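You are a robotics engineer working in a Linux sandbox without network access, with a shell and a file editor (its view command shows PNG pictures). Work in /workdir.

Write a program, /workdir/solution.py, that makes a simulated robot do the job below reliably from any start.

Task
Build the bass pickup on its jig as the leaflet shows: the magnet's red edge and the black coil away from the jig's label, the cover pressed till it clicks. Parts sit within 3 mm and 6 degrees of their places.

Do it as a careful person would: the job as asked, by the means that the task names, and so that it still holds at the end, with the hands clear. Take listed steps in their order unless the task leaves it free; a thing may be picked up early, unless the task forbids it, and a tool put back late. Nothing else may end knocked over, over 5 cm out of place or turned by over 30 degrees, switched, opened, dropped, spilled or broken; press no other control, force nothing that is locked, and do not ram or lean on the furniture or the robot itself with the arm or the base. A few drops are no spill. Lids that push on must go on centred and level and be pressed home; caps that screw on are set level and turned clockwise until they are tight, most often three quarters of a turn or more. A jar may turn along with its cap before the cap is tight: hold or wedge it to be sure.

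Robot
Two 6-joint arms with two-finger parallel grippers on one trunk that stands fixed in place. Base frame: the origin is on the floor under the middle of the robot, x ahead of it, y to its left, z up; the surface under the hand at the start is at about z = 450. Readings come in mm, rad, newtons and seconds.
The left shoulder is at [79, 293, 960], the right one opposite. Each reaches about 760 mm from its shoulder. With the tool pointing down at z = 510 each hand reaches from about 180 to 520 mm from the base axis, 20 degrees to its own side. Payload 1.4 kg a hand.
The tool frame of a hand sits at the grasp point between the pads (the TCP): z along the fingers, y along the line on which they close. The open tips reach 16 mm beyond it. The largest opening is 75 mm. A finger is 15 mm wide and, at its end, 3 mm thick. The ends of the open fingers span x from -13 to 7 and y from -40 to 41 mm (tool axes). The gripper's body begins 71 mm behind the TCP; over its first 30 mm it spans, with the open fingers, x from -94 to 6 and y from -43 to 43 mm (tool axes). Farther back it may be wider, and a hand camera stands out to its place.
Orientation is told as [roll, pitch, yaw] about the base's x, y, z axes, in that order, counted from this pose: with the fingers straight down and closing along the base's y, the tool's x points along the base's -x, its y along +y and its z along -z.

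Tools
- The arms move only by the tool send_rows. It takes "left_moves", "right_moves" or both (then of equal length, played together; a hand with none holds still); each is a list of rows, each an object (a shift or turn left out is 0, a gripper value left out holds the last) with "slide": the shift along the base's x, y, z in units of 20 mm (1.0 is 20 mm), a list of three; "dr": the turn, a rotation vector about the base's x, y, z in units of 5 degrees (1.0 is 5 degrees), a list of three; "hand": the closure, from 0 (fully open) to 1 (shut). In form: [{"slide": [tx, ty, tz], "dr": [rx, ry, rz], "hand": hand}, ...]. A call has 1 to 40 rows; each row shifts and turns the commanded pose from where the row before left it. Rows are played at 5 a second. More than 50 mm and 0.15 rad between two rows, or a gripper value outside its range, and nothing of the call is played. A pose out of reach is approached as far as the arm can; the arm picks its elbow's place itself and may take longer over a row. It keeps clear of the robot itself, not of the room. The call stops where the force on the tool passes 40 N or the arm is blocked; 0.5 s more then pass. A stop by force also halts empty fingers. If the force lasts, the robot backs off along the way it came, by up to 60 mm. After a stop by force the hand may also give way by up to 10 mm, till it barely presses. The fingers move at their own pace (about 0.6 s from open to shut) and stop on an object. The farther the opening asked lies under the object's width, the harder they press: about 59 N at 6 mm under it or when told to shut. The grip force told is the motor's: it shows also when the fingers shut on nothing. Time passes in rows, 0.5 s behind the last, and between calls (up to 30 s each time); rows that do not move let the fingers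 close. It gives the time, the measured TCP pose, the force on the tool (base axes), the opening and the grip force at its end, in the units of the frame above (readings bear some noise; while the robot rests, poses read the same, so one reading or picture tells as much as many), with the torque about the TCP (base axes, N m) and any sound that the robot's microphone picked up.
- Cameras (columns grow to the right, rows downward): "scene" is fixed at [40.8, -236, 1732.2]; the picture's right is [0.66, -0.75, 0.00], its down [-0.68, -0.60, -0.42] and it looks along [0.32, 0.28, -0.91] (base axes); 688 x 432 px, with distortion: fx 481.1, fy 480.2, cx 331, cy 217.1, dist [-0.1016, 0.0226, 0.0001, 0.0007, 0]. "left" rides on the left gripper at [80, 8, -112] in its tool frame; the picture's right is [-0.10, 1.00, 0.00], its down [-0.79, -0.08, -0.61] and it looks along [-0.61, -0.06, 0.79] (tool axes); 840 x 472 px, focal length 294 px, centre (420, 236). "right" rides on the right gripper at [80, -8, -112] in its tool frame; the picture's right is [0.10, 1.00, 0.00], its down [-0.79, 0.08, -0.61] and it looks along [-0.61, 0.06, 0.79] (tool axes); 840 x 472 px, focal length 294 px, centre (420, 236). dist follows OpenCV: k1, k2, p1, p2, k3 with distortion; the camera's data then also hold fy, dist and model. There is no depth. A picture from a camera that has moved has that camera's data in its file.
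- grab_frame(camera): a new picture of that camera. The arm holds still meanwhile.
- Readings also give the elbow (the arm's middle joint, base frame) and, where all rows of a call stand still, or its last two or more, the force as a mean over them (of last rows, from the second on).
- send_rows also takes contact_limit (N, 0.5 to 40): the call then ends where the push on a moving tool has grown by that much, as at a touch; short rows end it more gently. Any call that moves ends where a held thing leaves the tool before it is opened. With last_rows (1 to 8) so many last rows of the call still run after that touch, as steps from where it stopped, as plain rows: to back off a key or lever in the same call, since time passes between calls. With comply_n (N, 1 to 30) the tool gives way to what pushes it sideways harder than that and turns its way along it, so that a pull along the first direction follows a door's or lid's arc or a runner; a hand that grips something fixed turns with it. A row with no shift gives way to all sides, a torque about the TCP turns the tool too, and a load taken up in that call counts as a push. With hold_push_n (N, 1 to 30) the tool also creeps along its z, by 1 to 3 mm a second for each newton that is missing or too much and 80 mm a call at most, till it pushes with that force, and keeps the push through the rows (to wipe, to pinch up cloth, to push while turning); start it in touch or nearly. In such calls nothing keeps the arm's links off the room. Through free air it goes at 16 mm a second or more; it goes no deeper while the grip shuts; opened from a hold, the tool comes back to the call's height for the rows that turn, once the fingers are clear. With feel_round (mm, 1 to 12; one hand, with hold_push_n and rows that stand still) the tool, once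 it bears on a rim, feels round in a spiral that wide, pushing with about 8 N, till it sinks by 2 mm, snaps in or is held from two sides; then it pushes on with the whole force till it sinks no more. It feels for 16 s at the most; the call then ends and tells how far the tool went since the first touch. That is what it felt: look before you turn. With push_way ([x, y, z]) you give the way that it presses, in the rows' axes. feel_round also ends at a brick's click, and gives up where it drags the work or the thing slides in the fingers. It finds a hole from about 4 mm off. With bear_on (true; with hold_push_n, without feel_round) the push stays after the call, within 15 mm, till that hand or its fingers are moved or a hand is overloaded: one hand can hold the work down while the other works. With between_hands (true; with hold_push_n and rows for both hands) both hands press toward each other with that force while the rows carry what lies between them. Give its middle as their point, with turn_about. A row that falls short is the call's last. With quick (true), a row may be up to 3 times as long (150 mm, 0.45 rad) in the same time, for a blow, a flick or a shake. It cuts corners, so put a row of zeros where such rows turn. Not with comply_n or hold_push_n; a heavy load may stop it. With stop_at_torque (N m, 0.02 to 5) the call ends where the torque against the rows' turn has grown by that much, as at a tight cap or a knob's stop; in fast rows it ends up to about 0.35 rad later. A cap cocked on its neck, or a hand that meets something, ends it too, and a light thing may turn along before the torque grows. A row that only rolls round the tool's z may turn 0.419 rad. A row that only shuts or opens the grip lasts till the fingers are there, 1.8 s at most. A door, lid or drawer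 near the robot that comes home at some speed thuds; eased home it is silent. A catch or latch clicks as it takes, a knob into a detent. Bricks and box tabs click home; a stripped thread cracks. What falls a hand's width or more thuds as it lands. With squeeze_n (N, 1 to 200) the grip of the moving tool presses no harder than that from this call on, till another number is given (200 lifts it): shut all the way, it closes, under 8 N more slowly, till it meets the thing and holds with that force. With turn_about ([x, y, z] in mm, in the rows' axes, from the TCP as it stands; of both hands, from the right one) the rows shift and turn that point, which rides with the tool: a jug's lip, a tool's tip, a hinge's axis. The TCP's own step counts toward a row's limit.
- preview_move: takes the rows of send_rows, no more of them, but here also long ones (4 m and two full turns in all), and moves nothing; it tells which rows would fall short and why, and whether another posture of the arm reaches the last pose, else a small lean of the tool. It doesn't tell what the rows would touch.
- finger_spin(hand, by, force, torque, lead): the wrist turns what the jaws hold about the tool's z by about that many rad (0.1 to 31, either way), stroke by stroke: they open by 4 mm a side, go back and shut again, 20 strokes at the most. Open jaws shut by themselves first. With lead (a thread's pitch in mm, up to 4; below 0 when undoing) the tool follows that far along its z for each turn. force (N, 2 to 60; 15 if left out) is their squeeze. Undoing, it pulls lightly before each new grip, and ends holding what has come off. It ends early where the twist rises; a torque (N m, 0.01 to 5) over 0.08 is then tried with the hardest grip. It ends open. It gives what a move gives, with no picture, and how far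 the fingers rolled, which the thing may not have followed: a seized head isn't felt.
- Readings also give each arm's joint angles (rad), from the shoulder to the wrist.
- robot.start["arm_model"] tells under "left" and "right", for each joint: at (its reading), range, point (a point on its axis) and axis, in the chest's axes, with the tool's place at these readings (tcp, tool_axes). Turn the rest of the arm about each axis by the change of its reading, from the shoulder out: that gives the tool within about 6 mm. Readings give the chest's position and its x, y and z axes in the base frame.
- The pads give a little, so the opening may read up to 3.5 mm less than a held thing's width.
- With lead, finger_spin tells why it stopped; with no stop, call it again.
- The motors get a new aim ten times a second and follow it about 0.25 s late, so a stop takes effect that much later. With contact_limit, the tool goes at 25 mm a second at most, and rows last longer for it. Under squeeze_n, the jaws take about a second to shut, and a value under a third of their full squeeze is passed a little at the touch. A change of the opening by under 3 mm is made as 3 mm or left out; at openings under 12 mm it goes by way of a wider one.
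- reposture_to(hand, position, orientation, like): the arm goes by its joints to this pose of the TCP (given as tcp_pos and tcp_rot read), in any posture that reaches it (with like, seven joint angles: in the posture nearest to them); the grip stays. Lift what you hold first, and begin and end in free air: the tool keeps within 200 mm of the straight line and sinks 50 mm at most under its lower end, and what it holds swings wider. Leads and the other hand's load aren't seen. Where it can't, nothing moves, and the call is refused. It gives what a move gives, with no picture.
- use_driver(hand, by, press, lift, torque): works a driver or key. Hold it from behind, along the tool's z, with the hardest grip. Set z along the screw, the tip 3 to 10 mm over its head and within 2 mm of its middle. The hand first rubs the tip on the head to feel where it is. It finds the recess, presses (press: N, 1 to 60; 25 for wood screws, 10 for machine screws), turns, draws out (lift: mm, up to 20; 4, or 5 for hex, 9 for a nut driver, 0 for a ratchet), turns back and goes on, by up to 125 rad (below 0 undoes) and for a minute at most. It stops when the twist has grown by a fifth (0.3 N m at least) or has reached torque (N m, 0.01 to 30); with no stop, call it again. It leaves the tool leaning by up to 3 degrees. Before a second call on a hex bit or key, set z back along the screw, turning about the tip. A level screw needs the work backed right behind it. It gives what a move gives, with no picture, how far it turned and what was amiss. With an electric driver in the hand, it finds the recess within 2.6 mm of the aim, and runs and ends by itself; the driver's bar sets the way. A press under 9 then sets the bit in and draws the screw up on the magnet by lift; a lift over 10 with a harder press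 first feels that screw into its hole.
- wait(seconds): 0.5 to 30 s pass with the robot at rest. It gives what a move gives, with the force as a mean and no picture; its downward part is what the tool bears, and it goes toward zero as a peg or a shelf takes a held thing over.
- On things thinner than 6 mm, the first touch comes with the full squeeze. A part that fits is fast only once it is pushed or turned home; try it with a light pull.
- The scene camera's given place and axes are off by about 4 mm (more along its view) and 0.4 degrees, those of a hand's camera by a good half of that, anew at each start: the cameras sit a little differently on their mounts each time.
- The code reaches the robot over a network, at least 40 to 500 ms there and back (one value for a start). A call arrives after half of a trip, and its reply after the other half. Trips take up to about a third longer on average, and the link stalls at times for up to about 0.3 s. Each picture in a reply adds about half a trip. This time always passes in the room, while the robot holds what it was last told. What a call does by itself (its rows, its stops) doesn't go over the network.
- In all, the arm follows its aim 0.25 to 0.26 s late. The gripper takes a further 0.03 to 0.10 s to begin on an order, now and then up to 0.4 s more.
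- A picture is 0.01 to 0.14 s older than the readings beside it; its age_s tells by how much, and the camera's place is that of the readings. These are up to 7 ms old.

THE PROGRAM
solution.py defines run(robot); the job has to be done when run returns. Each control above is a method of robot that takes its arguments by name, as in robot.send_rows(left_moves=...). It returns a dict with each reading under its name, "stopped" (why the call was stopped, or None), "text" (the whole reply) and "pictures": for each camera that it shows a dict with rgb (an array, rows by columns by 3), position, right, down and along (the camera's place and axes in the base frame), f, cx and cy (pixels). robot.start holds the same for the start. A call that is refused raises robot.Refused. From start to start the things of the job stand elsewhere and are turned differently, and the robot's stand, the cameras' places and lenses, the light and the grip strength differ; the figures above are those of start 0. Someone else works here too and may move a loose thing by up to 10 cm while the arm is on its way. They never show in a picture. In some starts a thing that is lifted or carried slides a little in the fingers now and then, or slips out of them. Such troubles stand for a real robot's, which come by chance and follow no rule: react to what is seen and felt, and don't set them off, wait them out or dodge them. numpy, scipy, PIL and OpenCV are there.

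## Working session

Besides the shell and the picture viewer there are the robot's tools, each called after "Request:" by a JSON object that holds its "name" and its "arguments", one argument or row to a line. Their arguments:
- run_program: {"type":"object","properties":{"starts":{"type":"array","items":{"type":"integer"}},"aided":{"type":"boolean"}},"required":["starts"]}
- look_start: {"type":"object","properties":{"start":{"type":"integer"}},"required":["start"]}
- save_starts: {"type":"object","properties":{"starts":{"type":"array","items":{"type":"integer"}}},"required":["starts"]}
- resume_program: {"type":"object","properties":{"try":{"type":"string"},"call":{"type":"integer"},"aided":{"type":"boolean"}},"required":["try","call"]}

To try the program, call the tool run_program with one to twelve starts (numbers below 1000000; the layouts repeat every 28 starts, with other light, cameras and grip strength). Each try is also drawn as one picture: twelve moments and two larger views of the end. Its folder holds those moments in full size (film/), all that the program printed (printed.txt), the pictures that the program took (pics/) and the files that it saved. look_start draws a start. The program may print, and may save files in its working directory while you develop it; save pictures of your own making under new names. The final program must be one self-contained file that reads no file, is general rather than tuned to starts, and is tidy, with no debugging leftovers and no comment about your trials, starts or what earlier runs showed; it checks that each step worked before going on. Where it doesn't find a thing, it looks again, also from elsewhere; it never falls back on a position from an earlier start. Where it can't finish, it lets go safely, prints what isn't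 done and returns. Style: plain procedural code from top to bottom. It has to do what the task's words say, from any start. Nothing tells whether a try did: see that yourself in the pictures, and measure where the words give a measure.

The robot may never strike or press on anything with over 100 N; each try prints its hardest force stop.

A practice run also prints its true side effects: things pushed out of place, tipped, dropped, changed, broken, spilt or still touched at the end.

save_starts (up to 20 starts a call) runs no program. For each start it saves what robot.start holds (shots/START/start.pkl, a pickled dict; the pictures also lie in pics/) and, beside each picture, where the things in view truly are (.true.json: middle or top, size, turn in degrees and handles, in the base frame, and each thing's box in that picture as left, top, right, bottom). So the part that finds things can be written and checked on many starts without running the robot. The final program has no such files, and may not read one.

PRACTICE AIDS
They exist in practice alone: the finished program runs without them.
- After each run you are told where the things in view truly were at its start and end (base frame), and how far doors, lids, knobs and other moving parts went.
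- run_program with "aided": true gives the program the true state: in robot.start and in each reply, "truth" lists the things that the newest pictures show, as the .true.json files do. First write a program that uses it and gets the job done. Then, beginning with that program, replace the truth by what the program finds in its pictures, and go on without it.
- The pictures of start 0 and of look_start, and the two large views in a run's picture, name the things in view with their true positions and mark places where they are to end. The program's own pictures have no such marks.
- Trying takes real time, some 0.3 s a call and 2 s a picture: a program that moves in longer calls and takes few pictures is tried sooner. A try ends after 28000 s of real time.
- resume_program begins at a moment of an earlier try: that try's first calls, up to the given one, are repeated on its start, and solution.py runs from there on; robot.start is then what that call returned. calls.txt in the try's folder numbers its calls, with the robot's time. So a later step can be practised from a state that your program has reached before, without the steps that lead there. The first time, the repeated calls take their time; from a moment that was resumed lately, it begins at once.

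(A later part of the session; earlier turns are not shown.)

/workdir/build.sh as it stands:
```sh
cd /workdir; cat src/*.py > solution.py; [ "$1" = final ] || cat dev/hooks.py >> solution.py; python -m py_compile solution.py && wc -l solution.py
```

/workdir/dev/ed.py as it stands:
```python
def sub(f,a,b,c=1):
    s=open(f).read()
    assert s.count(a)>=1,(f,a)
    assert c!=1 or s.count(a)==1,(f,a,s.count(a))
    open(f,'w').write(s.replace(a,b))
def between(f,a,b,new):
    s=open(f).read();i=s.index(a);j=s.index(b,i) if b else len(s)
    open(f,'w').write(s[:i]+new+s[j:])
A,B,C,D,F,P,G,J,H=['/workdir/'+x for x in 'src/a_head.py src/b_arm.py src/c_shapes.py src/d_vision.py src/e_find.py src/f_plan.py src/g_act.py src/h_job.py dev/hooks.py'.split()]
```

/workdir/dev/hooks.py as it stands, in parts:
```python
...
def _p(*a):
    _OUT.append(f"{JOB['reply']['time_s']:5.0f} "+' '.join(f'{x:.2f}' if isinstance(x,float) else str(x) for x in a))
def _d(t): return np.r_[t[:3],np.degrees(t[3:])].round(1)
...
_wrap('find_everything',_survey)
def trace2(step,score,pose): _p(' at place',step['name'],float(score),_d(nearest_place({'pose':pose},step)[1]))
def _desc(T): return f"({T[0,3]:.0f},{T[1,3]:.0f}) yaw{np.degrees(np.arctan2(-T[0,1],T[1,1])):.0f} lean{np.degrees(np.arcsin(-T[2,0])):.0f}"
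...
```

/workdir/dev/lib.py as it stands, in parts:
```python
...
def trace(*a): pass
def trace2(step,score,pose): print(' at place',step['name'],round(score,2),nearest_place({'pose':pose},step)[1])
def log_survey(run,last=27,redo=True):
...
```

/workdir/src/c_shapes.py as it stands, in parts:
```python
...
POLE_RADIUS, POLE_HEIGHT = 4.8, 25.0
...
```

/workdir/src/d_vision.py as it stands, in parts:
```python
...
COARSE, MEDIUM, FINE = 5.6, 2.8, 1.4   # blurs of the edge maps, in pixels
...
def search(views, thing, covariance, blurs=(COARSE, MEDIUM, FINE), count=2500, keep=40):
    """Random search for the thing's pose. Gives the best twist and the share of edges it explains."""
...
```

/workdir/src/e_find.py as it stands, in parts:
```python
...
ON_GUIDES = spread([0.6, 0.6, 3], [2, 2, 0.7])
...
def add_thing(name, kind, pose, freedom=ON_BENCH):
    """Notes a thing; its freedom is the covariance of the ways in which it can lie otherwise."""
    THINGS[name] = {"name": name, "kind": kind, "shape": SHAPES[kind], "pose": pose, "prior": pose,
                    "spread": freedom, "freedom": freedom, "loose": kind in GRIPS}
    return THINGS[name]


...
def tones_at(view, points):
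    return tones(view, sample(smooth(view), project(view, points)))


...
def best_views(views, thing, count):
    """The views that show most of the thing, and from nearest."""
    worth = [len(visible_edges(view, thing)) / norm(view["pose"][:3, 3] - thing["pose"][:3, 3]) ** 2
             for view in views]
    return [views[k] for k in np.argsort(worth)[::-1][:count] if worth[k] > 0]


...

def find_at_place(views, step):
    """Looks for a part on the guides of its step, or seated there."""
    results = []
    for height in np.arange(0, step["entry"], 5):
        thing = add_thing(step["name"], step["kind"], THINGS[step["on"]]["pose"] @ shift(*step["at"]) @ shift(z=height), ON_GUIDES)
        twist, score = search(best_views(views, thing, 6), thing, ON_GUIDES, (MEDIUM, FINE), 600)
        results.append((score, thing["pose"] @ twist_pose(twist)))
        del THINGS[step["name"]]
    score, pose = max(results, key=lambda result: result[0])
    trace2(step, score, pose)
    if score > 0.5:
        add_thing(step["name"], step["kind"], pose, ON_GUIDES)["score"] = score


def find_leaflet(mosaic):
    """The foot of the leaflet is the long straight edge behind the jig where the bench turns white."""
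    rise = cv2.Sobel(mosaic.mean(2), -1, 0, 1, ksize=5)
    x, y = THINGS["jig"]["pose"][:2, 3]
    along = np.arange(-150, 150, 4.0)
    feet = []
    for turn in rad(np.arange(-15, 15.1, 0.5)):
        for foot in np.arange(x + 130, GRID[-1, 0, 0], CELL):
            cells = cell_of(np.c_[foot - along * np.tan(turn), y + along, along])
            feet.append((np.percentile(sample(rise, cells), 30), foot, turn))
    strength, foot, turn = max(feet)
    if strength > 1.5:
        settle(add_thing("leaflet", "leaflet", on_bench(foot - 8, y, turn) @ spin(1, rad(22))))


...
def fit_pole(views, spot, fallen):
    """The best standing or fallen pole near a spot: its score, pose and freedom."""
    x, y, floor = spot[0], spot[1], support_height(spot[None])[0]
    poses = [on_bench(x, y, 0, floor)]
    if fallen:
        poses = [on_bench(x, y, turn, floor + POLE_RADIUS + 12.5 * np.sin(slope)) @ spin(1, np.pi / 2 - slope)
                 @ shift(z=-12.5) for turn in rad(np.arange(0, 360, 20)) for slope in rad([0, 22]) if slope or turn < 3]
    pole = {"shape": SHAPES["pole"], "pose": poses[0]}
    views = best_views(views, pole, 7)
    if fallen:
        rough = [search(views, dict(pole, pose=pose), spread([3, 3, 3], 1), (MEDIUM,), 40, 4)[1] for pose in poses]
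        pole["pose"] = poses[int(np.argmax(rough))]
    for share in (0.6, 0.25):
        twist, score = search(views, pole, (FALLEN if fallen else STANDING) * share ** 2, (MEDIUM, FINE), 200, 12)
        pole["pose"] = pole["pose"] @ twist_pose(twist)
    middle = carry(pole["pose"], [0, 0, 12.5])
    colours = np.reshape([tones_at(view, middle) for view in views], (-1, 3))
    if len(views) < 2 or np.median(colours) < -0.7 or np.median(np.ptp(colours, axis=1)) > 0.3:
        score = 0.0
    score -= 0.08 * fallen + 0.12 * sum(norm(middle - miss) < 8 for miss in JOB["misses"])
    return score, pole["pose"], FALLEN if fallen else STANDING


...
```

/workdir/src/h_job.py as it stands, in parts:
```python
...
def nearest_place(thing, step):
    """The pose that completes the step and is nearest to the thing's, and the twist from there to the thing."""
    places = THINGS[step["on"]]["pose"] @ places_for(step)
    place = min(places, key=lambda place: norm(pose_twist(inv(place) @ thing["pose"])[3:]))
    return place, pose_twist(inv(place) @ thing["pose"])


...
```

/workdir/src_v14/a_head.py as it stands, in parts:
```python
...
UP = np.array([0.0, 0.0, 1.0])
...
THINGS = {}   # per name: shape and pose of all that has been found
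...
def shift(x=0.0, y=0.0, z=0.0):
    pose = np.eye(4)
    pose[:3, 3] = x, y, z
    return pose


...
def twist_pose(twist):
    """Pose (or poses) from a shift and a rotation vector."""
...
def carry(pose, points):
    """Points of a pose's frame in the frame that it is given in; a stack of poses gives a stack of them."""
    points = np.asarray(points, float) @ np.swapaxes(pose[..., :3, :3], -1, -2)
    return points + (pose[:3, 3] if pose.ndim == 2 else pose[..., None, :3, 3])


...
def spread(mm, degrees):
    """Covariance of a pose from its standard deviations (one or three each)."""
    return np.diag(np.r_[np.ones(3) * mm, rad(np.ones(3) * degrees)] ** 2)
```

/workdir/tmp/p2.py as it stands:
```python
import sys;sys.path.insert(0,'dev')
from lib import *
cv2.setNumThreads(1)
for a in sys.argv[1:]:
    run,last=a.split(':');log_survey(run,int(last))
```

```bash
cd /workdir && python - <<'E'
import sys;sys.path.insert(0,'dev')
from ed import *
between(F,'def find_at_place','def find_leaflet','''def like_steel(views, point):
    """Whether the views show the point neither black nor coloured."""
    colours = np.reshape([tones_at(view, point) for view in views], (-1, 3))
    return len(views) > 1 and np.median(colours) > -0.7 and np.median(np.ptp(colours, axis=1)) < 0.3


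def find_at_place(views, step):
    """Looks for a part on the guides of its step, or seated there."""
    results = []
    for height in np.arange(0.5, step["entry"], 3):
        thing = add_thing(step["name"], step["kind"], THINGS[step["on"]]["pose"] @ shift(*step["at"] + height * UP))
        chosen = best_views(views, thing, 6)
        twist, score = search(chosen, thing, spread([0.4, 0.4, 0.8], [1.5, 1.5, 0.5]), (MEDIUM, FINE), 300, 15)
        pose = thing["pose"] @ twist_pose(twist)
        if step["kind"] != "pole" or like_steel(chosen, carry(pose, POLE_HEIGHT * UP)):
            results.append((score, pose))
        trace2(step, score, pose, len(results))
        del THINGS[step["name"]]
    score, pose = max(results, key=lambda result: result[0], default=(0, None))
    if score > 0.45:
        add_thing(step["name"], step["kind"], pose, ON_GUIDES)["score"] = score


''')
sub(F,'''    colours = np.reshape([tones_at(view, middle) for view in views], (-1, 3))
    if len(views) < 2 or np.median(colours) < -0.7 or np.median(np.ptp(colours, axis=1)) > 0.3:
''','''    if not like_steel(views, middle):
''')
sub('dev/lib.py',"def trace2(step,score,pose): print(' at place',step['name'],round(score,2),nearest_place({'pose':pose},step)[1])","def trace2(step,score,pose,n): print(f\"{score:.2f}@{nearest_place({'pose':pose},step)[1][2]:.0f}:{n}\",end='\\n' if nearest_place({'pose':pose},step)[1][2]>17.3 else ' ')")
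sub(H,"def trace2(step,score,pose): _p(' at place',step['name'],float(score),_d(nearest_place({'pose':pose},step)[1]))","def trace2(step,score,pose,n): score>.4 and _p(' at place',step['name'],float(score),n,_d(nearest_place({'pose':pose},step)[1]))")
E
sh build.sh; export OMP_NUM_THREADS=1; python tmp/p2.py 021_start7:166 > tmp/o1 2>&1 & python tmp/p2.py 021_start0:170 ; wait; cat tmp/o1
```

```text
1847 solution.py
0.58@-1:1 0.58@-0:2 0.34@3:3 0.27@7:3 0.22@10:3 0.22@13:3 0.19@16:4 0.63@-0:1 0.58@-0:2 0.36@2:3 0.26@7:3 0.26@10:3 0.19@13:3 0.20@15:4 0.59@-1:1 0.55@0:2 0.30@3:3 0.21@8:3 0.23@11:3 0.23@13:4 0.18@17:5 0.55@0:1 0.47@1:2 0.27@6:2 0.26@9:2 0.24@12:2 0.23@14:3 0.19@18:4
0.47@-4:0 0.18@3:1 0.16@5:2 0.18@9:3 0.13@11:4 0.10@14:5 0.09@17:6
0.45@-4:0 0.16@2:1 0.16@6:2 0.16@8:3 0.10@11:4 0.11@14:5 0.11@17:6
0.52@-4:0 0.16@2:1 0.17@5:2 0.15@8:3 0.13@10:4 0.15@14:5 0.10@17:6 0.51@-4:0 0.23@1:1 0.19@6:2 0.18@8:3 0.16@10:4 0.13@14:5 0.13@18:6
rest:0.78 pole in:0.58 pole in:0.63 pole in:0.59 pole in:0.55 cover:0.78 ring:0.79 pole 4:0.49
0.59@-1:1 0.55@-0:2 0.31@3:3 0.19@7:3 0.19@10:4 0.12@13:5 0.11@16:6 0.52@-1:1 0.42@0:2 0.19@5:2 0.18@8:2 0.15@12:3 0.14@14:4 0.12@18:5
0.47@-3:0 0.26@1:0 0.18@5:0 0.18@8:0 0.18@11:0 0.15@15:1 0.15@17:2
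0.49@-3:0 0.33@1:0 0.25@5:0 0.20@9:0 0.21@10:0 0.17@14:1 0.16@17:2 0.43@-4:0 0.16@2:1 0.14@5:2 0.11@9:3 0.12@11:4 0.09@14:5 0.09@18:6
0.45@-4:0 0.16@2:1 0.13@6:2 0.12@9:3 0.12@11:4 0.13@15:5 0.13@17:5
0.50@-4:0 0.20@3:1 0.18@5:2 0.14@9:3 0.16@11:4 0.15@15:5 0.15@18:6
0.53@-4:0 0.23@2:0 0.22@4:1 0.14@8:2 0.16@11:3 0.17@14:4 0.14@16:5 rest:0.83 pole in:0.59 pole in:0.52 cover:0.79 ring:0.83 pole 2:0.57 pole 3:0.53 pole 4:0.52 pole 5:0.50 pole 6:0.45
```

```bash
cd /workdir && python - <<'E'
import sys;sys.path.insert(0,'dev')
from ed import *
sub(F,'''        if step["kind"] != "pole" or like_steel(chosen, carry(pose, POLE_HEIGHT * UP)):''','''        if height + twist[2] > -2.5 and (step["kind"] != "pole" or like_steel(chosen, carry(pose, POLE_HEIGHT * UP))):''')
E
sh build.sh; python -m pyflakes solution.py 2>/dev/null | head
```

```text
1847 solution.py
```

Request:
{"name": "run_program", "arguments": {
  "starts": [0,2,3,4,6,9,10,13,21]
}}

```text
start 0: the program ran to its end; ended at 3432 s after 1712 calls; force stops 0; side effects: none; picture: runs/022_start0/film.png
truly, at the start (base frame, mm): base plate middle [266.0, 125.0, 755.0], turned 70.0 degrees; bar magnet middle [562.0, -219.0, 744.0], turned 142.0 degrees; black coil middle [372.0, -180.0, 746.0], turned 70.0 degrees; cream coil middle [327.0, -34.0, 746.0], turned -12.0 degrees; pole piece middle [282.0, -116.0, 752.0], turned -86.0 degrees; pole piece middle [457.0, -139.0, 752.0], turned 16.0 degrees; pole piece middle [350.0, 69.0, 752.0], turned -130.0 degrees; pole piece middle [545.0, 206.0, 752.0], turned -77.0 degrees; pole piece middle [538.0, -133.0, 752.0], turned -82.0 degrees; pole piece middle [568.0, 157.0, 752.0], turned 148.0 degrees; pole piece middle [369.0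, 14.0, 752.0], turned 178.0 degrees; pole piece middle [476.0, 3.0, 752.0], turned -59.0 degrees; mounting ring middle [557.0, -12.0, 745.0], turned 68.0 degrees; pickup cover middle [265.0, -212.0, 751.0], turned -48.0 degrees; pointer knob middle [362.0, 327.0, 749.0], turned -70.0 degrees; pointer knob middle [428.0, 327.0, 749.0], turned -125.0 degrees
truly, at the end (base frame, mm): base plate middle [423.0, -36.0, 765.0], turned 90.0 degrees; black coil middle [412.0, -36.0, 772.0], turned 90.0 degrees; cream coil middle [435.0, -36.0, 772.0], turned 90.0 degrees; pole piece middle [411.0, -26.0, 771.0], turned 100.0 degrees; pole piece middle [412.0, -7.0, 771.0], turned 38.0 degrees; pole piece middle [435.0, -7.0, 771.0], turned -111.0 degrees; pole piece middle [435.0, -45.0, 771.0], turned -105.0 degrees; pole piece middle [411.0, -64.0, 771.0], turned -45.0 degrees; pole piece middle [435.0, -26.0, 771.0], turned -30.0 degrees; pole piece middle [411.0, -45.0, 771.0], turned 120.0 degrees; pole piece middle [435.0, -65.0, 771.0], turned -116.0 degrees; mounting ring middle [562.0, -18.0, 745.0], turned 68.0 degrees; pickup cover middle [423.0, -36.0, 770.0], turned 90.0 degrees; fuse cap middle [333.0, 400.0, 753.0], turned -90.0 degrees; pilot lens middle [273.0, 400.0, 750.0], turned -90.0 degrees; valve shield middle [398.0, 400.0, 769.0], turned -90.0 degrees
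Not done: ring
real 3649 cpu 476 MB 301 seated 13 surveys 6 misses 7 lost 0

start 2: the program ran to its end; ended at 2138 s after 1137 calls; force stops 0; side effects: none; picture: runs/022_start2/film.png
truly, at the start (base frame, mm): base plate middle [325.0, 243.0, 749.0], turned 46.0 degrees; bar magnet middle [414.0, -133.0, 744.0], turned -96.0 degrees; black coil middle [574.0, -46.0, 746.0], turned 130.0 degrees; cream coil middle [505.0, -129.0, 746.0], turned 14.0 degrees; pole piece middle [385.0, 67.0, 752.0], turned -13.0 degrees; pole piece middle [528.0, 62.0, 752.0], turned 52.0 degrees; pole piece middle [591.0, 330.0, 752.0], turned -177.0 degrees; pole piece middle [326.0, 74.0, 752.0], turned 162.0 degrees; pole piece middle [524.0, 155.0, 752.0], turned -77.0 degrees; pole piece middle [562.0, 343.0, 752.0], turned -117.0 degrees; pole piece middle [404.0, 3.0, 752.0], turned -32.0 degrees; pole piece middle [499.0, -35.0, 752.0], turned 104.0 degrees; mounting ring middle [616.0, 116.0, 745.0], turned 77.0 degrees; pickup cover middle [327.0, -43.0, 751.0], turned 121.0 degrees; pointer knob middle [412.0, 426.0, 749.0], turned -70.0 degrees; pointer knob middle [478.0, 427.0, 749.0], turned -125.0 degrees
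truly, at the end (base frame, mm): base plate middle [472.0, 64.0, 765.0], turned -90.0 degrees; bar magnet middle [473.0, 65.0, 762.0], turned -90.0 degrees; black coil middle [574.0, -46.0, 746.0], turned 130.0 degrees; cream coil middle [495.0, -124.0, 746.0], turned 10.0 degrees; pole piece middle [385.0, 67.0, 752.0], turned -13.0 degrees; pole piece middle [528.0, 62.0, 752.0], turned 52.0 degrees; pole piece middle [591.0, 330.0, 752.0], turned -177.0 degrees; pole piece middle [326.0, 74.0, 752.0], turned 162.0 degrees; pole piece middle [524.0, 155.0, 752.0], turned -77.0 degrees; pole piece middle [562.0, 343.0, 752.0], turned -117.0 degrees; pole piece middle [404.0, 3.0, 752.0], turned -32.0 degrees; pole piece middle [499.0, -35.0, 752.0], turned 104.0 degrees; mounting ring middle [616.0, 116.0, 745.0], turned 77.0 degrees; pickup cover middle [327.0, -43.0, 751.0], turned 121.0 degrees; pilot lens middle [323.0, 500.0, 750.0], turned -90.0 degrees; fuse cap middle [383.0, 500.0, 753.0], turned -90.0 degrees
Not done: cream coil, black coil, pole in hole 1 of the black coil, pole in hole 2 of the black coil, pole in hole 3 of the black coil, pole in hole 4 of the black coil, pole in hole 1 of the cream coil, pole in hole 2 of the cream coil, pole in hole 3 of the cream coil, pole in hole 4 of the cream coil, cover, ring
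real 2216 cpu 365 MB 303 seated 2 surveys 6 misses 6 lost 0

start 3: the program ran to its end; ended at 1781 s after 773 calls; force stops 0; side effects: none; picture: runs/022_start3/film.png
truly, at the start (base frame, mm): base plate middle [564.0, 159.0, 749.0], turned 176.0 degrees; bar magnet middle [535.0, -39.0, 744.0], turned -16.0 degrees; black coil middle [283.0, -98.0, 746.0], turned 79.0 degrees; cream coil middle [509.0, -130.0, 746.0], turned 43.0 degrees; pole piece middle [467.0, 159.0, 752.0], turned -42.0 degrees; pole piece middle [339.0, 77.0, 752.0], turned 28.0 degrees; pole piece middle [606.0, -44.0, 752.0], turned 71.0 degrees; pole piece middle [280.0, 78.0, 752.0], turned 150.0 degrees; pole piece middle [368.0, -66.0, 752.0], turned 86.0 degrees; pole piece middle [446.0, 305.0, 752.0], turned 47.0 degrees; pole piece middle [235.0, 137.0, 752.0], turned 73.0 degrees; pole piece middle [345.0, 132.0, 752.0], turned 170.0 degrees; mounting ring middle [536.0, 64.0, 745.0], turned -95.0 degrees; pickup cover middle [305.0, 1.0, 751.0], turned 0.0 degrees; pointer knob middle [362.0, 427.0, 749.0], turned -70.0 degrees; pointer knob middle [428.0, 427.0, 749.0], turned -125.0 degrees
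truly, at the end (base frame, mm): base plate middle [422.0, 65.0, 765.0], turned 90.0 degrees; bar magnet middle [422.0, 66.0, 762.0], turned 90.0 degrees; black coil middle [260.0, -108.0, 751.0], turned 92.0 degrees; cream coil middle [434.0, 65.0, 772.0], turned 90.0 degrees; pole piece middle [467.0, 159.0, 752.0], turned -42.0 degrees; pole piece middle [339.0, 77.0, 752.0], turned 28.0 degrees; pole piece middle [606.0, -44.0, 752.0], turned 71.0 degrees; pole piece middle [280.0, 78.0, 752.0], turned 150.0 degrees; pole piece middle [368.0, -66.0, 752.0], turned 86.0 degrees; pole piece middle [446.0, 305.0, 752.0], turned 47.0 degrees; pole piece middle [235.0, 137.0, 752.0], turned 73.0 degrees; pole piece middle [345.0, 132.0, 752.0], turned 170.0 degrees; mounting ring middle [566.0, 120.0, 745.0], turned -92.0 degrees; pickup cover middle [305.0, 1.0, 751.0], turned 0.0 degrees; fuse cap middle [333.0, 500.0, 753.0], turned -90.0 degrees; pointer knob middle [362.0, 427.0, 749.0], turned -70.0 degrees
Not done: black coil, pole in hole 1 of the black coil, pole in hole 2 of the black coil, pole in hole 3 of the black coil, pole in hole 4 of the black coil, pole in hole 1 of the cream coil, pole in hole 2 of the cream coil, pole in hole 3 of the cream coil, pole in hole 4 of the cream coil, cover, ring
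real 1794 cpu 332 MB 312 seated 3 surveys 8 misses 1 lost 3

start 4: the program ran to its end; ended at 5696 s after 3423 calls; force stops 0; side effects: none; picture: runs/022_start4/film.png
truly, at the start (base frame, mm): base plate middle [295.0, 233.0, 754.0], turned 34.0 degrees; bar magnet middle [384.0, -147.0, 744.0], turned 159.0 degrees; black coil middle [568.0, -103.0, 746.0], turned -102.0 degrees; cream coil middle [473.0, -94.0, 746.0], turned -123.0 degrees; pole piece middle [410.0, 346.0, 752.0], turned 93.0 degrees; pole piece middle [345.0, 18.0, 752.0], turned -78.0 degrees; pole piece middle [598.0, 295.0, 752.0], turned 35.0 degrees; pole piece middle [467.0, 298.0, 752.0], turned 145.0 degrees; pole piece middle [297.0, 37.0, 752.0], turned 16.0 degrees; pole piece middle [361.0, -32.0, 752.0], turned 125.0 degrees; pole piece middle [350.0, 151.0, 752.0], turned -12.0 degrees; pole piece middle [459.0, 344.0, 752.0], turned -25.0 degrees; mounting ring middle [537.0, 90.0, 745.0], turned 127.0 degrees; pickup cover middle [246.0, -57.0, 751.0], turned -78.0 degrees; pointer knob middle [362.0, 427.0, 749.0], turned -70.0 degrees; pointer knob middle [428.0, 427.0, 749.0], turned -125.0 degrees
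truly, at the end (base frame, mm): base plate middle [423.0, 64.0, 765.0], turned -90.0 degrees; black coil middle [435.0, 64.0, 772.0], turned -90.0 degrees; cream coil middle [411.0, 64.0, 772.0], turned -91.0 degrees; pole piece middle [435.0, 35.0, 771.0], turned -134.0 degrees; pole piece middle [411.0, 73.0, 771.0], turned -66.0 degrees; pole piece middle [410.0, 35.0, 771.0], turned 18.0 degrees; pole piece middle [435.0, 74.0, 771.0], turned 44.0 degrees; pole piece middle [435.0, 93.0, 771.0], turned -45.0 degrees; pole piece middle [411.0, 55.0, 771.0], turned 153.0 degrees; pole piece middle [435.0, 55.0, 771.0], turned -55.0 degrees; mounting ring middle [562.0, 76.0, 745.0], turned 124.0 degrees; pickup cover middle [246.0, -57.0, 751.0], turned -78.0 degrees; amplifier chassis middle [468.0, 725.0, 794.0], turned -90.0 degrees
Not done: pole in hole 4 of the cream coil, cover, ring
real 6083 cpu 816 MB 300 seated 11 surveys 7 misses 21 lost 0

start 6: the program ran to its end; ended at 1692 s after 1027 calls; force stops 0; side effects: none; picture: runs/022_start6/film.png
truly, at the start (base frame, mm): base plate middle [280.0, 78.0, 757.0], turned -63.0 degrees; bar magnet middle [282.0, -234.0, 744.0], turned -177.0 degrees; black coil middle [508.0, -232.0, 746.0], turned -149.0 degrees; cream coil middle [546.0, -95.0, 746.0], turned -175.0 degrees; pole piece middle [368.0, -132.0, 752.0], turned -139.0 degrees; pole piece middle [626.0, 119.0, 752.0], turned -89.0 degrees; pole piece middle [273.0, -18.0, 752.0], turned 115.0 degrees; pole piece middle [406.0, 258.0, 752.0], turned 6.0 degrees; pole piece middle [422.0, -170.0, 752.0], turned -127.0 degrees; pole piece middle [594.0, 200.0, 752.0], turned -49.0 degrees; pole piece middle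 [409.0, -126.0, 752.0], turned 17.0 degrees; pole piece middle [563.0, -139.0, 752.0], turned 11.0 degrees; mounting ring middle [570.0, 3.0, 745.0], turned 147.0 degrees; pickup cover middle [266.0, -105.0, 751.0], turned -95.0 degrees; pointer knob middle [362.0, 327.0, 749.0], turned -70.0 degrees; pointer knob middle [428.0, 327.0, 749.0], turned -125.0 degrees
truly, at the end (base frame, mm): base plate middle [422.0, -36.0, 765.0], turned -90.0 degrees; bar magnet middle [422.0, -36.0, 762.0], turned 90.0 degrees; black coil middle [410.0, -36.0, 772.0], turned -90.0 degrees; cream coil middle [434.0, -35.0, 772.0], turned -90.0 degrees; pole piece middle [434.0, -26.0, 771.0], turned -18.0 degrees; pole piece middle [434.0, -45.0, 771.0], turned 105.0 degrees; pole piece middle [410.0, -26.0, 771.0], turned 145.0 degrees; pole piece middle [410.0, -64.0, 771.0], turned 161.0 degrees; pole piece middle [410.0, -7.0, 771.0], turned 76.0 degrees; pole piece middle [410.0, -45.0, 771.0], turned 135.0 degrees; pole piece middle [434.0, -7.0, 771.0], turned 44.0 degrees; pole piece middle [434.0, -64.0, 771.0], turned 44.0 degrees; mounting ring middle [423.0, -35.0, 764.0], turned 90.0 degrees; pickup cover middle [422.0, -36.0, 770.0], turned -90.0 degrees; valve shield middle [530.0, 400.0, 769.0], turned -90.0 degrees; amplifier chassis middle [468.0, 625.0, 794.0], turned -90.0 degrees
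real 1832 cpu 178 MB 316 seated 14 surveys 2 misses 0 lost 1

start 9: the program ran to its end; ended at 2099 s after 1265 calls; force stops 0; side effects: none; picture: runs/022_start9/film.png
truly, at the start (base frame, mm): base plate middle [352.0, 79.0, 757.0], turned -45.0 degrees; bar magnet middle [371.0, -53.0, 744.0], turned -108.0 degrees; black coil middle [563.0, -220.0, 746.0], turned -123.0 degrees; cream coil middle [464.0, -272.0, 746.0], turned 28.0 degrees; pole piece middle [548.0, -104.0, 752.0], turned 141.0 degrees; pole piece middle [293.0, -67.0, 752.0], turned 143.0 degrees; pole piece middle [381.0, 194.0, 752.0], turned -63.0 degrees; pole piece middle [453.0, 258.0, 752.0], turned -4.0 degrees; pole piece middle [390.0, -185.0, 752.0], turned -163.0 degrees; pole piece middle [482.0, -137.0, 752.0], turned 177.0 degrees; pole piece middle [632.0, -78.0, 752.0], turned -111.0 degrees; pole piece middle [442.0, -156.0, 752.0], turned 43.0 degrees; mounting ring middle [597.0, 23.0, 745.0], turned 122.0 degrees; pickup cover middle [309.0, -225.0, 751.0], turned 100.0 degrees; pointer knob middle [412.0, 326.0, 749.0], turned -70.0 degrees; pointer knob middle [478.0, 327.0, 749.0], turned -125.0 degrees
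truly, at the end (base frame, mm): base plate middle [473.0, -36.0, 765.0], turned 90.0 degrees; bar magnet middle [473.0, -36.0, 762.0], turned -90.0 degrees; black coil middle [485.0, -36.0, 772.0], turned -90.0 degrees; cream coil middle [461.0, -36.0, 772.0], turned 90.0 degrees; pole piece middle [534.0, -114.0, 745.0], turned 126.0 degrees; pole piece middle [485.0, -64.0, 771.0], turned -40.0 degrees; pole piece middle [383.0, 194.0, 752.0], turned -61.0 degrees; pole piece middle [453.0, 258.0, 752.0], turned -4.0 degrees; pole piece middle [390.0, -185.0, 752.0], turned -163.0 degrees; pole piece middle [482.0, -137.0, 752.0], turned 177.0 degrees; pole piece middle [632.0, -78.0, 752.0], turned -111.0 degrees; pole piece middle [442.0, -156.0, 752.0], turned 43.0 degrees; mounting ring middle [597.0, 23.0, 745.0], turned 122.0 degrees; pickup cover middle [309.0, -225.0, 751.0], turned 100.0 degrees; pilot lens middle [323.0, 400.0, 750.0], turned -90.0 degrees; fuse cap middle [383.0, 400.0, 753.0], turned -90.0 degrees
Not done: pole in hole 2 of the black coil, pole in hole 3 of the black coil, pole in hole 4 of the black coil, pole in hole 1 of the cream coil, pole in hole 2 of the cream coil, pole in hole 3 of the cream coil, pole in hole 4 of the cream coil, cover, ring
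real 2089 cpu 306 MB 305 seated 5 surveys 6 misses 6 lost 0

start 10: the program ran to its end; ended at 1984 s after 1194 calls; force stops 0; side effects: none; picture: runs/022_start10/film.png
truly, at the start (base frame, mm): base plate middle [331.0, 112.0, 756.0], turned 32.0 degrees; bar magnet middle [386.0, 53.0, 744.0], turned 53.0 degrees; black coil middle [533.0, -156.0, 746.0], turned 49.0 degrees; cream coil middle [369.0, -52.0, 746.0], turned 175.0 degrees; pole piece middle [351.0, 257.0, 752.0], turned -36.0 degrees; pole piece middle [637.0, 200.0, 752.0], turned 51.0 degrees; pole piece middle [420.0, 321.0, 752.0], turned -23.0 degrees; pole piece middle [672.0, 200.0, 752.0], turned 71.0 degrees; pole piece middle [319.0, 289.0, 752.0], turned -55.0 degrees; pole piece middle [261.0, 19.0, 752.0], turned -60.0 degrees; pole piece middle [604.0, -65.0, 752.0], turned 174.0 degrees; pole piece middle [572.0, -43.0, 752.0], turned -114.0 degrees; mounting ring middle [617.0, 79.0, 745.0], turned 57.0 degrees; pickup cover middle [349.0, -137.0, 751.0], turned -155.0 degrees; pointer knob middle [412.0, 426.0, 749.0], turned -70.0 degrees; pointer knob middle [478.0, 427.0, 749.0], turned -125.0 degrees
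truly, at the end (base frame, mm): base plate middle [472.0, 65.0, 765.0], turned -90.0 degrees; black coil middle [485.0, 66.0, 772.0], turned 90.0 degrees; cream coil middle [461.0, 66.0, 772.0], turned 90.0 degrees; pole piece middle [338.0, 256.0, 745.0], turned -82.0 degrees; pole piece middle [460.0, 37.0, 771.0], turned 37.0 degrees; pole piece middle [461.0, 56.0, 771.0], turned 115.0 degrees; pole piece middle [485.0, 94.0, 771.0], turned 47.0 degrees; pole piece middle [319.0, 289.0, 752.0], turned -55.0 degrees; pole piece middle [485.0, 37.0, 771.0], turned -34.0 degrees; pole piece middle [484.0, 75.0, 771.0], turned -165.0 degrees; pole piece middle [485.0, 56.0, 771.0], turned -105.0 degrees; mounting ring middle [617.0, 79.0, 745.0], turned 57.0 degrees; pickup cover middle [349.0, -137.0, 751.0], turned -155.0 degrees; pilot lens middle [323.0, 500.0, 750.0], turned -90.0 degrees; fuse cap middle [383.0, 500.0, 753.0], turned -90.0 degrees; pointer knob middle [412.0, 426.0, 749.0], turned -70.0 degrees
Not done: pole in hole 3 of the cream coil, pole in hole 4 of the cream coil, cover, ring
real 2095 cpu 342 MB 302 seated 10 surveys 6 misses 0 lost 0

start 13: the program ran to its end; ended at 6781 s after 3457 calls; force stops 0; side effects: none; picture: runs/022_start13/film.png
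truly, at the start (base frame, mm): base plate middle [371.0, -51.0, 749.0], turned -47.0 degrees; bar magnet middle [313.0, -175.0, 744.0], turned 71.0 degrees; black coil middle [507.0, -185.0, 746.0], turned 171.0 degrees; cream coil middle [389.0, -219.0, 746.0], turned -44.0 degrees; pole piece middle [294.0, 57.0, 752.0], turned 98.0 degrees; pole piece middle [344.0, 145.0, 752.0], turned 104.0 degrees; pole piece middle [592.0, -79.0, 752.0], turned -22.0 degrees; pole piece middle [343.0, 225.0, 752.0], turned -30.0 degrees; pole piece middle [673.0, 57.0, 752.0], turned -37.0 degrees; pole piece middle [392.0, 53.0, 752.0], turned 129.0 degrees; pole piece middle [344.0, 188.0, 752.0], turned 60.0 degrees; pole piece middle [511.0, -131.0, 752.0], turned -122.0 degrees; mounting ring middle [568.0, 14.0, 745.0], turned -88.0 degrees; pickup cover middle [627.0, -157.0, 751.0], turned -166.0 degrees; pointer knob middle [412.0, 326.0, 749.0], turned -70.0 degrees; pointer knob middle [478.0, 327.0, 749.0], turned -125.0 degrees
truly, at the end (base frame, mm): base plate middle [473.0, -36.0, 765.0], turned 90.0 degrees; black coil middle [485.0, -36.0, 772.0], turned -90.0 degrees; cream coil middle [461.0, -36.0, 772.0], turned 90.0 degrees; pole piece middle [485.0, -26.0, 771.0], turned 45.0 degrees; pole piece middle [344.0, 145.0, 752.0], turned 104.0 degrees; pole piece middle [485.0, -7.0, 771.0], turned -13.0 degrees; pole piece middle [343.0, 225.0, 752.0], turned -30.0 degrees; pole piece middle [661.0, 45.0, 752.0], turned -31.0 degrees; pole piece middle [485.0, -46.0, 771.0], turned -92.0 degrees; pole piece middle [347.0, 187.0, 752.0], turned 60.0 degrees; pole piece middle [511.0, -131.0, 752.0], turned -122.0 degrees; mounting ring middle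 [568.0, 14.0, 745.0], turned -88.0 degrees; pickup cover middle [627.0, -157.0, 751.0], turned -166.0 degrees; valve shield middle [448.0, 400.0, 769.0], turned -90.0 degrees; pointer knob middle [412.0, 326.0, 749.0], turned -70.0 degrees; valve shield middle [514.0, 400.0, 769.0], turned -90.0 degrees
Not done: pole in hole 4 of the black coil, pole in hole 1 of the cream coil, pole in hole 2 of the cream coil, pole in hole 3 of the cream coil, pole in hole 4 of the cream coil, cover, ring
real 7266 cpu 1001 MB 306 seated 7 surveys 9 misses 32 lost 0

start 21: the program ran to its end; ended at 6952 s after 4240 calls; force stops 1, the hardest at 40 N; side effects: none; picture: runs/022_start21/film.png
truly, at the start (base frame, mm): base plate middle [277.0, 21.0, 749.0], turned -90.0 degrees; bar magnet middle [441.0, -160.0, 744.0], turned -109.0 degrees; black coil middle [585.0, -187.0, 746.0], turned 157.0 degrees; cream coil middle [499.0, -197.0, 746.0], turned -88.0 degrees; pole piece middle [641.0, -91.0, 752.0], turned 154.0 degrees; pole piece middle [357.0, 72.0, 749.0], turned 4.0 degrees; pole piece middle [467.0, 220.0, 752.0], turned 38.0 degrees; pole piece middle [598.0, 37.0, 752.0], turned 46.0 degrees; pole piece middle [517.0, 206.0, 752.0], turned 172.0 degrees; pole piece middle [341.0, -63.0, 752.0], turned 180.0 degrees; pole piece middle [394.0, 275.0, 752.0], turned -156.0 degrees; pole piece middle [388.0, 53.0, 752.0], turned -139.0 degrees; mounting ring middle [563.0, -58.0, 745.0], turned -89.0 degrees; pickup cover middle [346.0, -152.0, 751.0], turned -168.0 degrees; pointer knob middle [412.0, 326.0, 749.0], turned -70.0 degrees; pointer knob middle [478.0, 327.0, 749.0], turned -125.0 degrees
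truly, at the end (base frame, mm): base plate middle [472.0, -36.0, 765.0], turned -90.0 degrees; black coil middle [460.0, -35.0, 772.0], turned -90.0 degrees; cream coil middle [484.0, -36.0, 772.0], turned -90.0 degrees; pole piece middle [460.0, -26.0, 771.0], turned 179.0 degrees; pole piece middle [484.0, -26.0, 771.0], turned -173.0 degrees; pole piece middle [489.0, 212.0, 745.0], turned 78.0 degrees; pole piece middle [460.0, -7.0, 771.0], turned 60.0 degrees; pole piece middle [460.0, -45.0, 771.0], turned -71.0 degrees; pole piece middle [484.0, -45.0, 771.0], turned -12.0 degrees; pole piece middle [484.0, -64.0, 771.0], turned -161.0 degrees; pole piece middle [460.0, -63.0, 771.0], turned 24.0 degrees; mounting ring middle [555.0, -55.0, 745.0], turned -90.0 degrees; pickup cover middle [346.0, -152.0, 751.0], turned -168.0 degrees; pilot lens middle [323.0, 400.0, 750.0], turned -90.0 degrees; fuse cap middle [383.0, 400.0, 753.0], turned -90.0 degrees; valve shield middle [448.0, 400.0, 769.0], turned -90.0 degrees
Not done: pole in hole 4 of the cream coil, cover, ring
real 8292 cpu 1417 MB 316 seated 11 surveys 14 misses 39 lost 1
```

```bash
cd /workdir && ls && wc -l src/*.py dev/*.py && cat dev/hooks.py && cat dev/brief.py
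```

```text
__pycache__
build.sh
dev
pics
runs
shots
solution.py
src
src_v14
start0
tmp
    80 src/a_head.py
   315 src/b_arm.py
   102 src/c_shapes.py
   268 src/d_vision.py
   383 src/e_find.py
   206 src/f_plan.py
   301 src/g_act.py
   127 src/h_job.py
    16 dev/brief.py
    14 dev/cam.py
     9 dev/ed.py
    43 dev/ex.py
    65 dev/hooks.py
    40 dev/kin.py
   103 dev/lib.py
    94 dev/meas.py
    23 dev/plan.py
    34 dev/vis0.py
  2223 total


# ======== dev hooks
import pickle as _pk, traceback as _tb, copy as _cp, time as _tm, resource as _rs
np.set_printoptions(precision=2,suppress=True,linewidth=200);cv2.setNumThreads(1)
_E=[None,-1];_OUT=[];_FL={}
def _p(*a):
    _OUT.append(f"{JOB['reply']['time_s']:5.0f} "+' '.join(f'{x:.2f}' if isinstance(x,float) else str(x) for x in a))
def _d(t): return np.r_[t[:3],np.degrees(t[3:])].round(1)
def _snap(): return {n:{k:v for k,v in t.items() if k!='shape'} for n,t in THINGS.items()},_cp.deepcopy(ARMS),JOB['held'] and JOB['held']['name']
def _wrap(name,after=None,before=None):
    f=globals()[name]
    def g(*a,**k):
        b=before(*a,**k) if before else None
        r=f(*a,**k)
        if after: after(r,b,*a,**k)
        return r
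    globals()[name]=g
def _flush():
    if 'f' not in _FL: _FL['f']=open('log.pkl','wb')
    if _E[0]: _pk.dump(_E[0],_FL['f']);_FL['f'].flush()
    open('out.txt','w').write('\n'.join(_OUT)+'\n')
_make=make_view
def make_view(hand,picture):
    _flush();_E[1]+=1
    _E[0]=dict(hand=hand,pic={k:v for k,v in picture.items() if k!='rgb'},state=_snap(),t=JOB['reply']['time_s'],job=_cp.deepcopy({k:v for k,v in JOB.items() if k in('misses','let_go','setbacks')}))
    return _make(hand,picture)
def _look(r,b,hand,sought=None,scope=1.0):
    _E[0].update(after=_snap(),sought=sought and sought['name'],scope=scope,score=r);h=JOB['held']
    _p(f'  look#{_E[1]}','dtool',_d(pose_twist(inv(b[0])@tool_pose(hand)))[:3],*(('score',float(r),'moved',_d(pose_twist(inv(b[1])@sought['pose']))) if sought else ()),
       *(('held',float(h['score']),_d(pose_twist(h['grip']@inv(h['first grip'])))) if h else ()))
_wrap('look',_look,lambda hand,sought=None,scope=1:(tool_pose(hand),sought and sought['pose']))
def _survey(r,b,views,step):
    _E[0].update(after=_snap(),survey=True,bare=JOB.get('bare'))
    _p(f'SURVEY#{_E[1]}',r,' '.join(f"{n[:7]}:{t['score']:.2f}"+'^'*int(t['freedom'] is PROPPED or t['freedom'] is FALLEN) for n,t in THINGS.items() if 'score' in t and (t['loose'] or n=='rest')))
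    bi=[t for t in THINGS.values() if not t['loose'] and t['kind'] in GRIPS]
    if bi: _p(' built',' '.join(f"{t['kind']}:{search(best_views(views,t,6),t,KNOWN,(FINE,),20,4)[1]:.2f}" for t in bi))
_wrap('find_everything',_survey)
def trace2(step,score,pose,n): score>.4 and _p(' at place',step['name'],float(score),n,_d(nearest_place({'pose':pose},step)[1]))
def _desc(T): return f"({T[0,3]:.0f},{T[1,3]:.0f}) yaw{np.degrees(np.arctan2(-T[0,1],T[1,1])):.0f} lean{np.degrees(np.arcsin(-T[2,0])):.0f}"
_wrap('choose_grasp',lambda r,b,thing,step:_p('PLAN',thing['name'],*((r['hand'],float(r['cost']),_desc(r['pose']@r['approach']),'tip',carry(r['grasp'],[.6,0,16]).round(),'skew',np.degrees(norm(pose_twist(inv(r['grasp'])@r['approach'])[3:])).round(),'open',round(r['opening'])) if r else ('none',))))
_wrap('choose_place',lambda r,b,hand,step:_p(' to',r and (r[0]['name'],r[2],_desc(r[0]['pose']@r[1]@inv(JOB['held']['grip'])))))
_wrap('pick',lambda r,b,thing,plan:_p(' pick',r,'open',ARMS[plan['hand']]['opening'],'off',_d(pose_twist(thing['grip']@plan['grasp'])) if r else ''))
_wrap('enter',lambda r,b,hand,base,offset,step:_p('  enter',r,*((_d(pose_twist(inv(base['pose']@offset)@work_pose(hand))),JOB['reply'][hand+'_wrist_force']) if JOB['held'] else ())),lambda hand,base,offset,step:_FL.update(place=base['pose']@offset))
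_wrap('dip',lambda r,b,hand,depth:_p('  dip',r,float(depth),(work_pose(hand)-b)[:3,3],JOB['reply'][hand+'_wrist_force']),lambda hand,depth:work_pose(hand))
_wrap('draw',lambda r,b,hand,way:_p('  draw',b,'->',_d(pose_twist(inv(_FL['place'])@work_pose(hand))),JOB['reply'][hand+'_wrist_force']),lambda hand,way:_d(pose_twist(inv(_FL['place'])@work_pose(hand))))
_wrap('press',lambda r,b,hand,force:_p('  press',JOB['clicked'],(work_pose(hand)-b)[:3,3],_desc(b),*[f'{f[2]:.0f}N:{p[2]-b[2,3]:.1f}' for f,p in _F[-12:]]),lambda hand,force:(_F.clear(),work_pose(hand))[1])
_F=[]
def trace(count,miss,high,turn,across): _OUT[-1]+=f' | {count} miss {miss:.1f} high {high:.1f} tilt {np.degrees(norm(turn[:2])):.1f}'
_wrap('place',lambda r,b,*a:_p(' place',r))
_wrap('seated',lambda r,b,thing,step:_p(' SEATED',step['name'],r,b),lambda thing,step:_d(nearest_place(thing,step)[1]))
_wrap('holding',lambda r,b,hand:b and not r and _p(' LOST',b['name'],ARMS[hand]['opening'],JOB['let_go'][b['name']][:3,3]),lambda hand:JOB['held'])
_wrap('reset_command',None,lambda hand:JOB['reply']['time_s']>3 and _p('  !!CUT',JOB['reply']['stopped']))
def _snd(r,b,hand,*a,**k):
    _F.append((JOB['reply'][hand+'_wrist_force'],work_pose(hand)[:3,3].round(1).tolist()))
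    for l in JOB['reply']['text'].split('\n'):
        if not l.startswith(('left','right','chest','time','stopped')) and l.strip(): _p('  >>',l)
_wrap('play',_snd)
_run=run
def run(robot):
    t0=_tm.time()
    try: _run(robot)
    except Exception: _OUT.append(_tb.format_exc())
    _flush()
    print('real',round(_tm.time()-t0),'cpu',round(_tm.process_time()),'MB',_rs.getrusage(0).ru_maxrss//1000,'seated',sum(map(done,STEPS)),'surveys',sum('SURVEY' in l for l in _OUT),'misses',sum('enter False' in l for l in _OUT),'lost',sum('LOST' in l for l in _OUT),_OUT[-1][-150:] if 'Traceback' in _OUT[-1] else '')
import sys,re
# compact view of out.txt
for run in sys.argv[1:]:
    print('=====',run);cur=''
    for l in open(f'/workdir/runs/{run}/out.txt'):
        l=l.rstrip()
        m=re.search(r'look#(\d+).*\| (\d+) miss (\S+) high (\S+) tilt (\S+)',l)
        if m:
            if m[2]=='0': cur+=f' #{m[1]}['
            cur+=f'{m[3]}/{float(m[4]):.0f} ';continue
        if 'look#' in l:
            s=re.search(r'(score|held) (\S+)',l)
            if s and float(s[2])<.4: cur+=f" (#{re.search(r'look#(\d+)',l)[1]} {s[1]} {s[2]})"
            continue
        if cur: print('      ',cur);cur=''
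        print(re.sub(r' +',' ',l)[:230])
```

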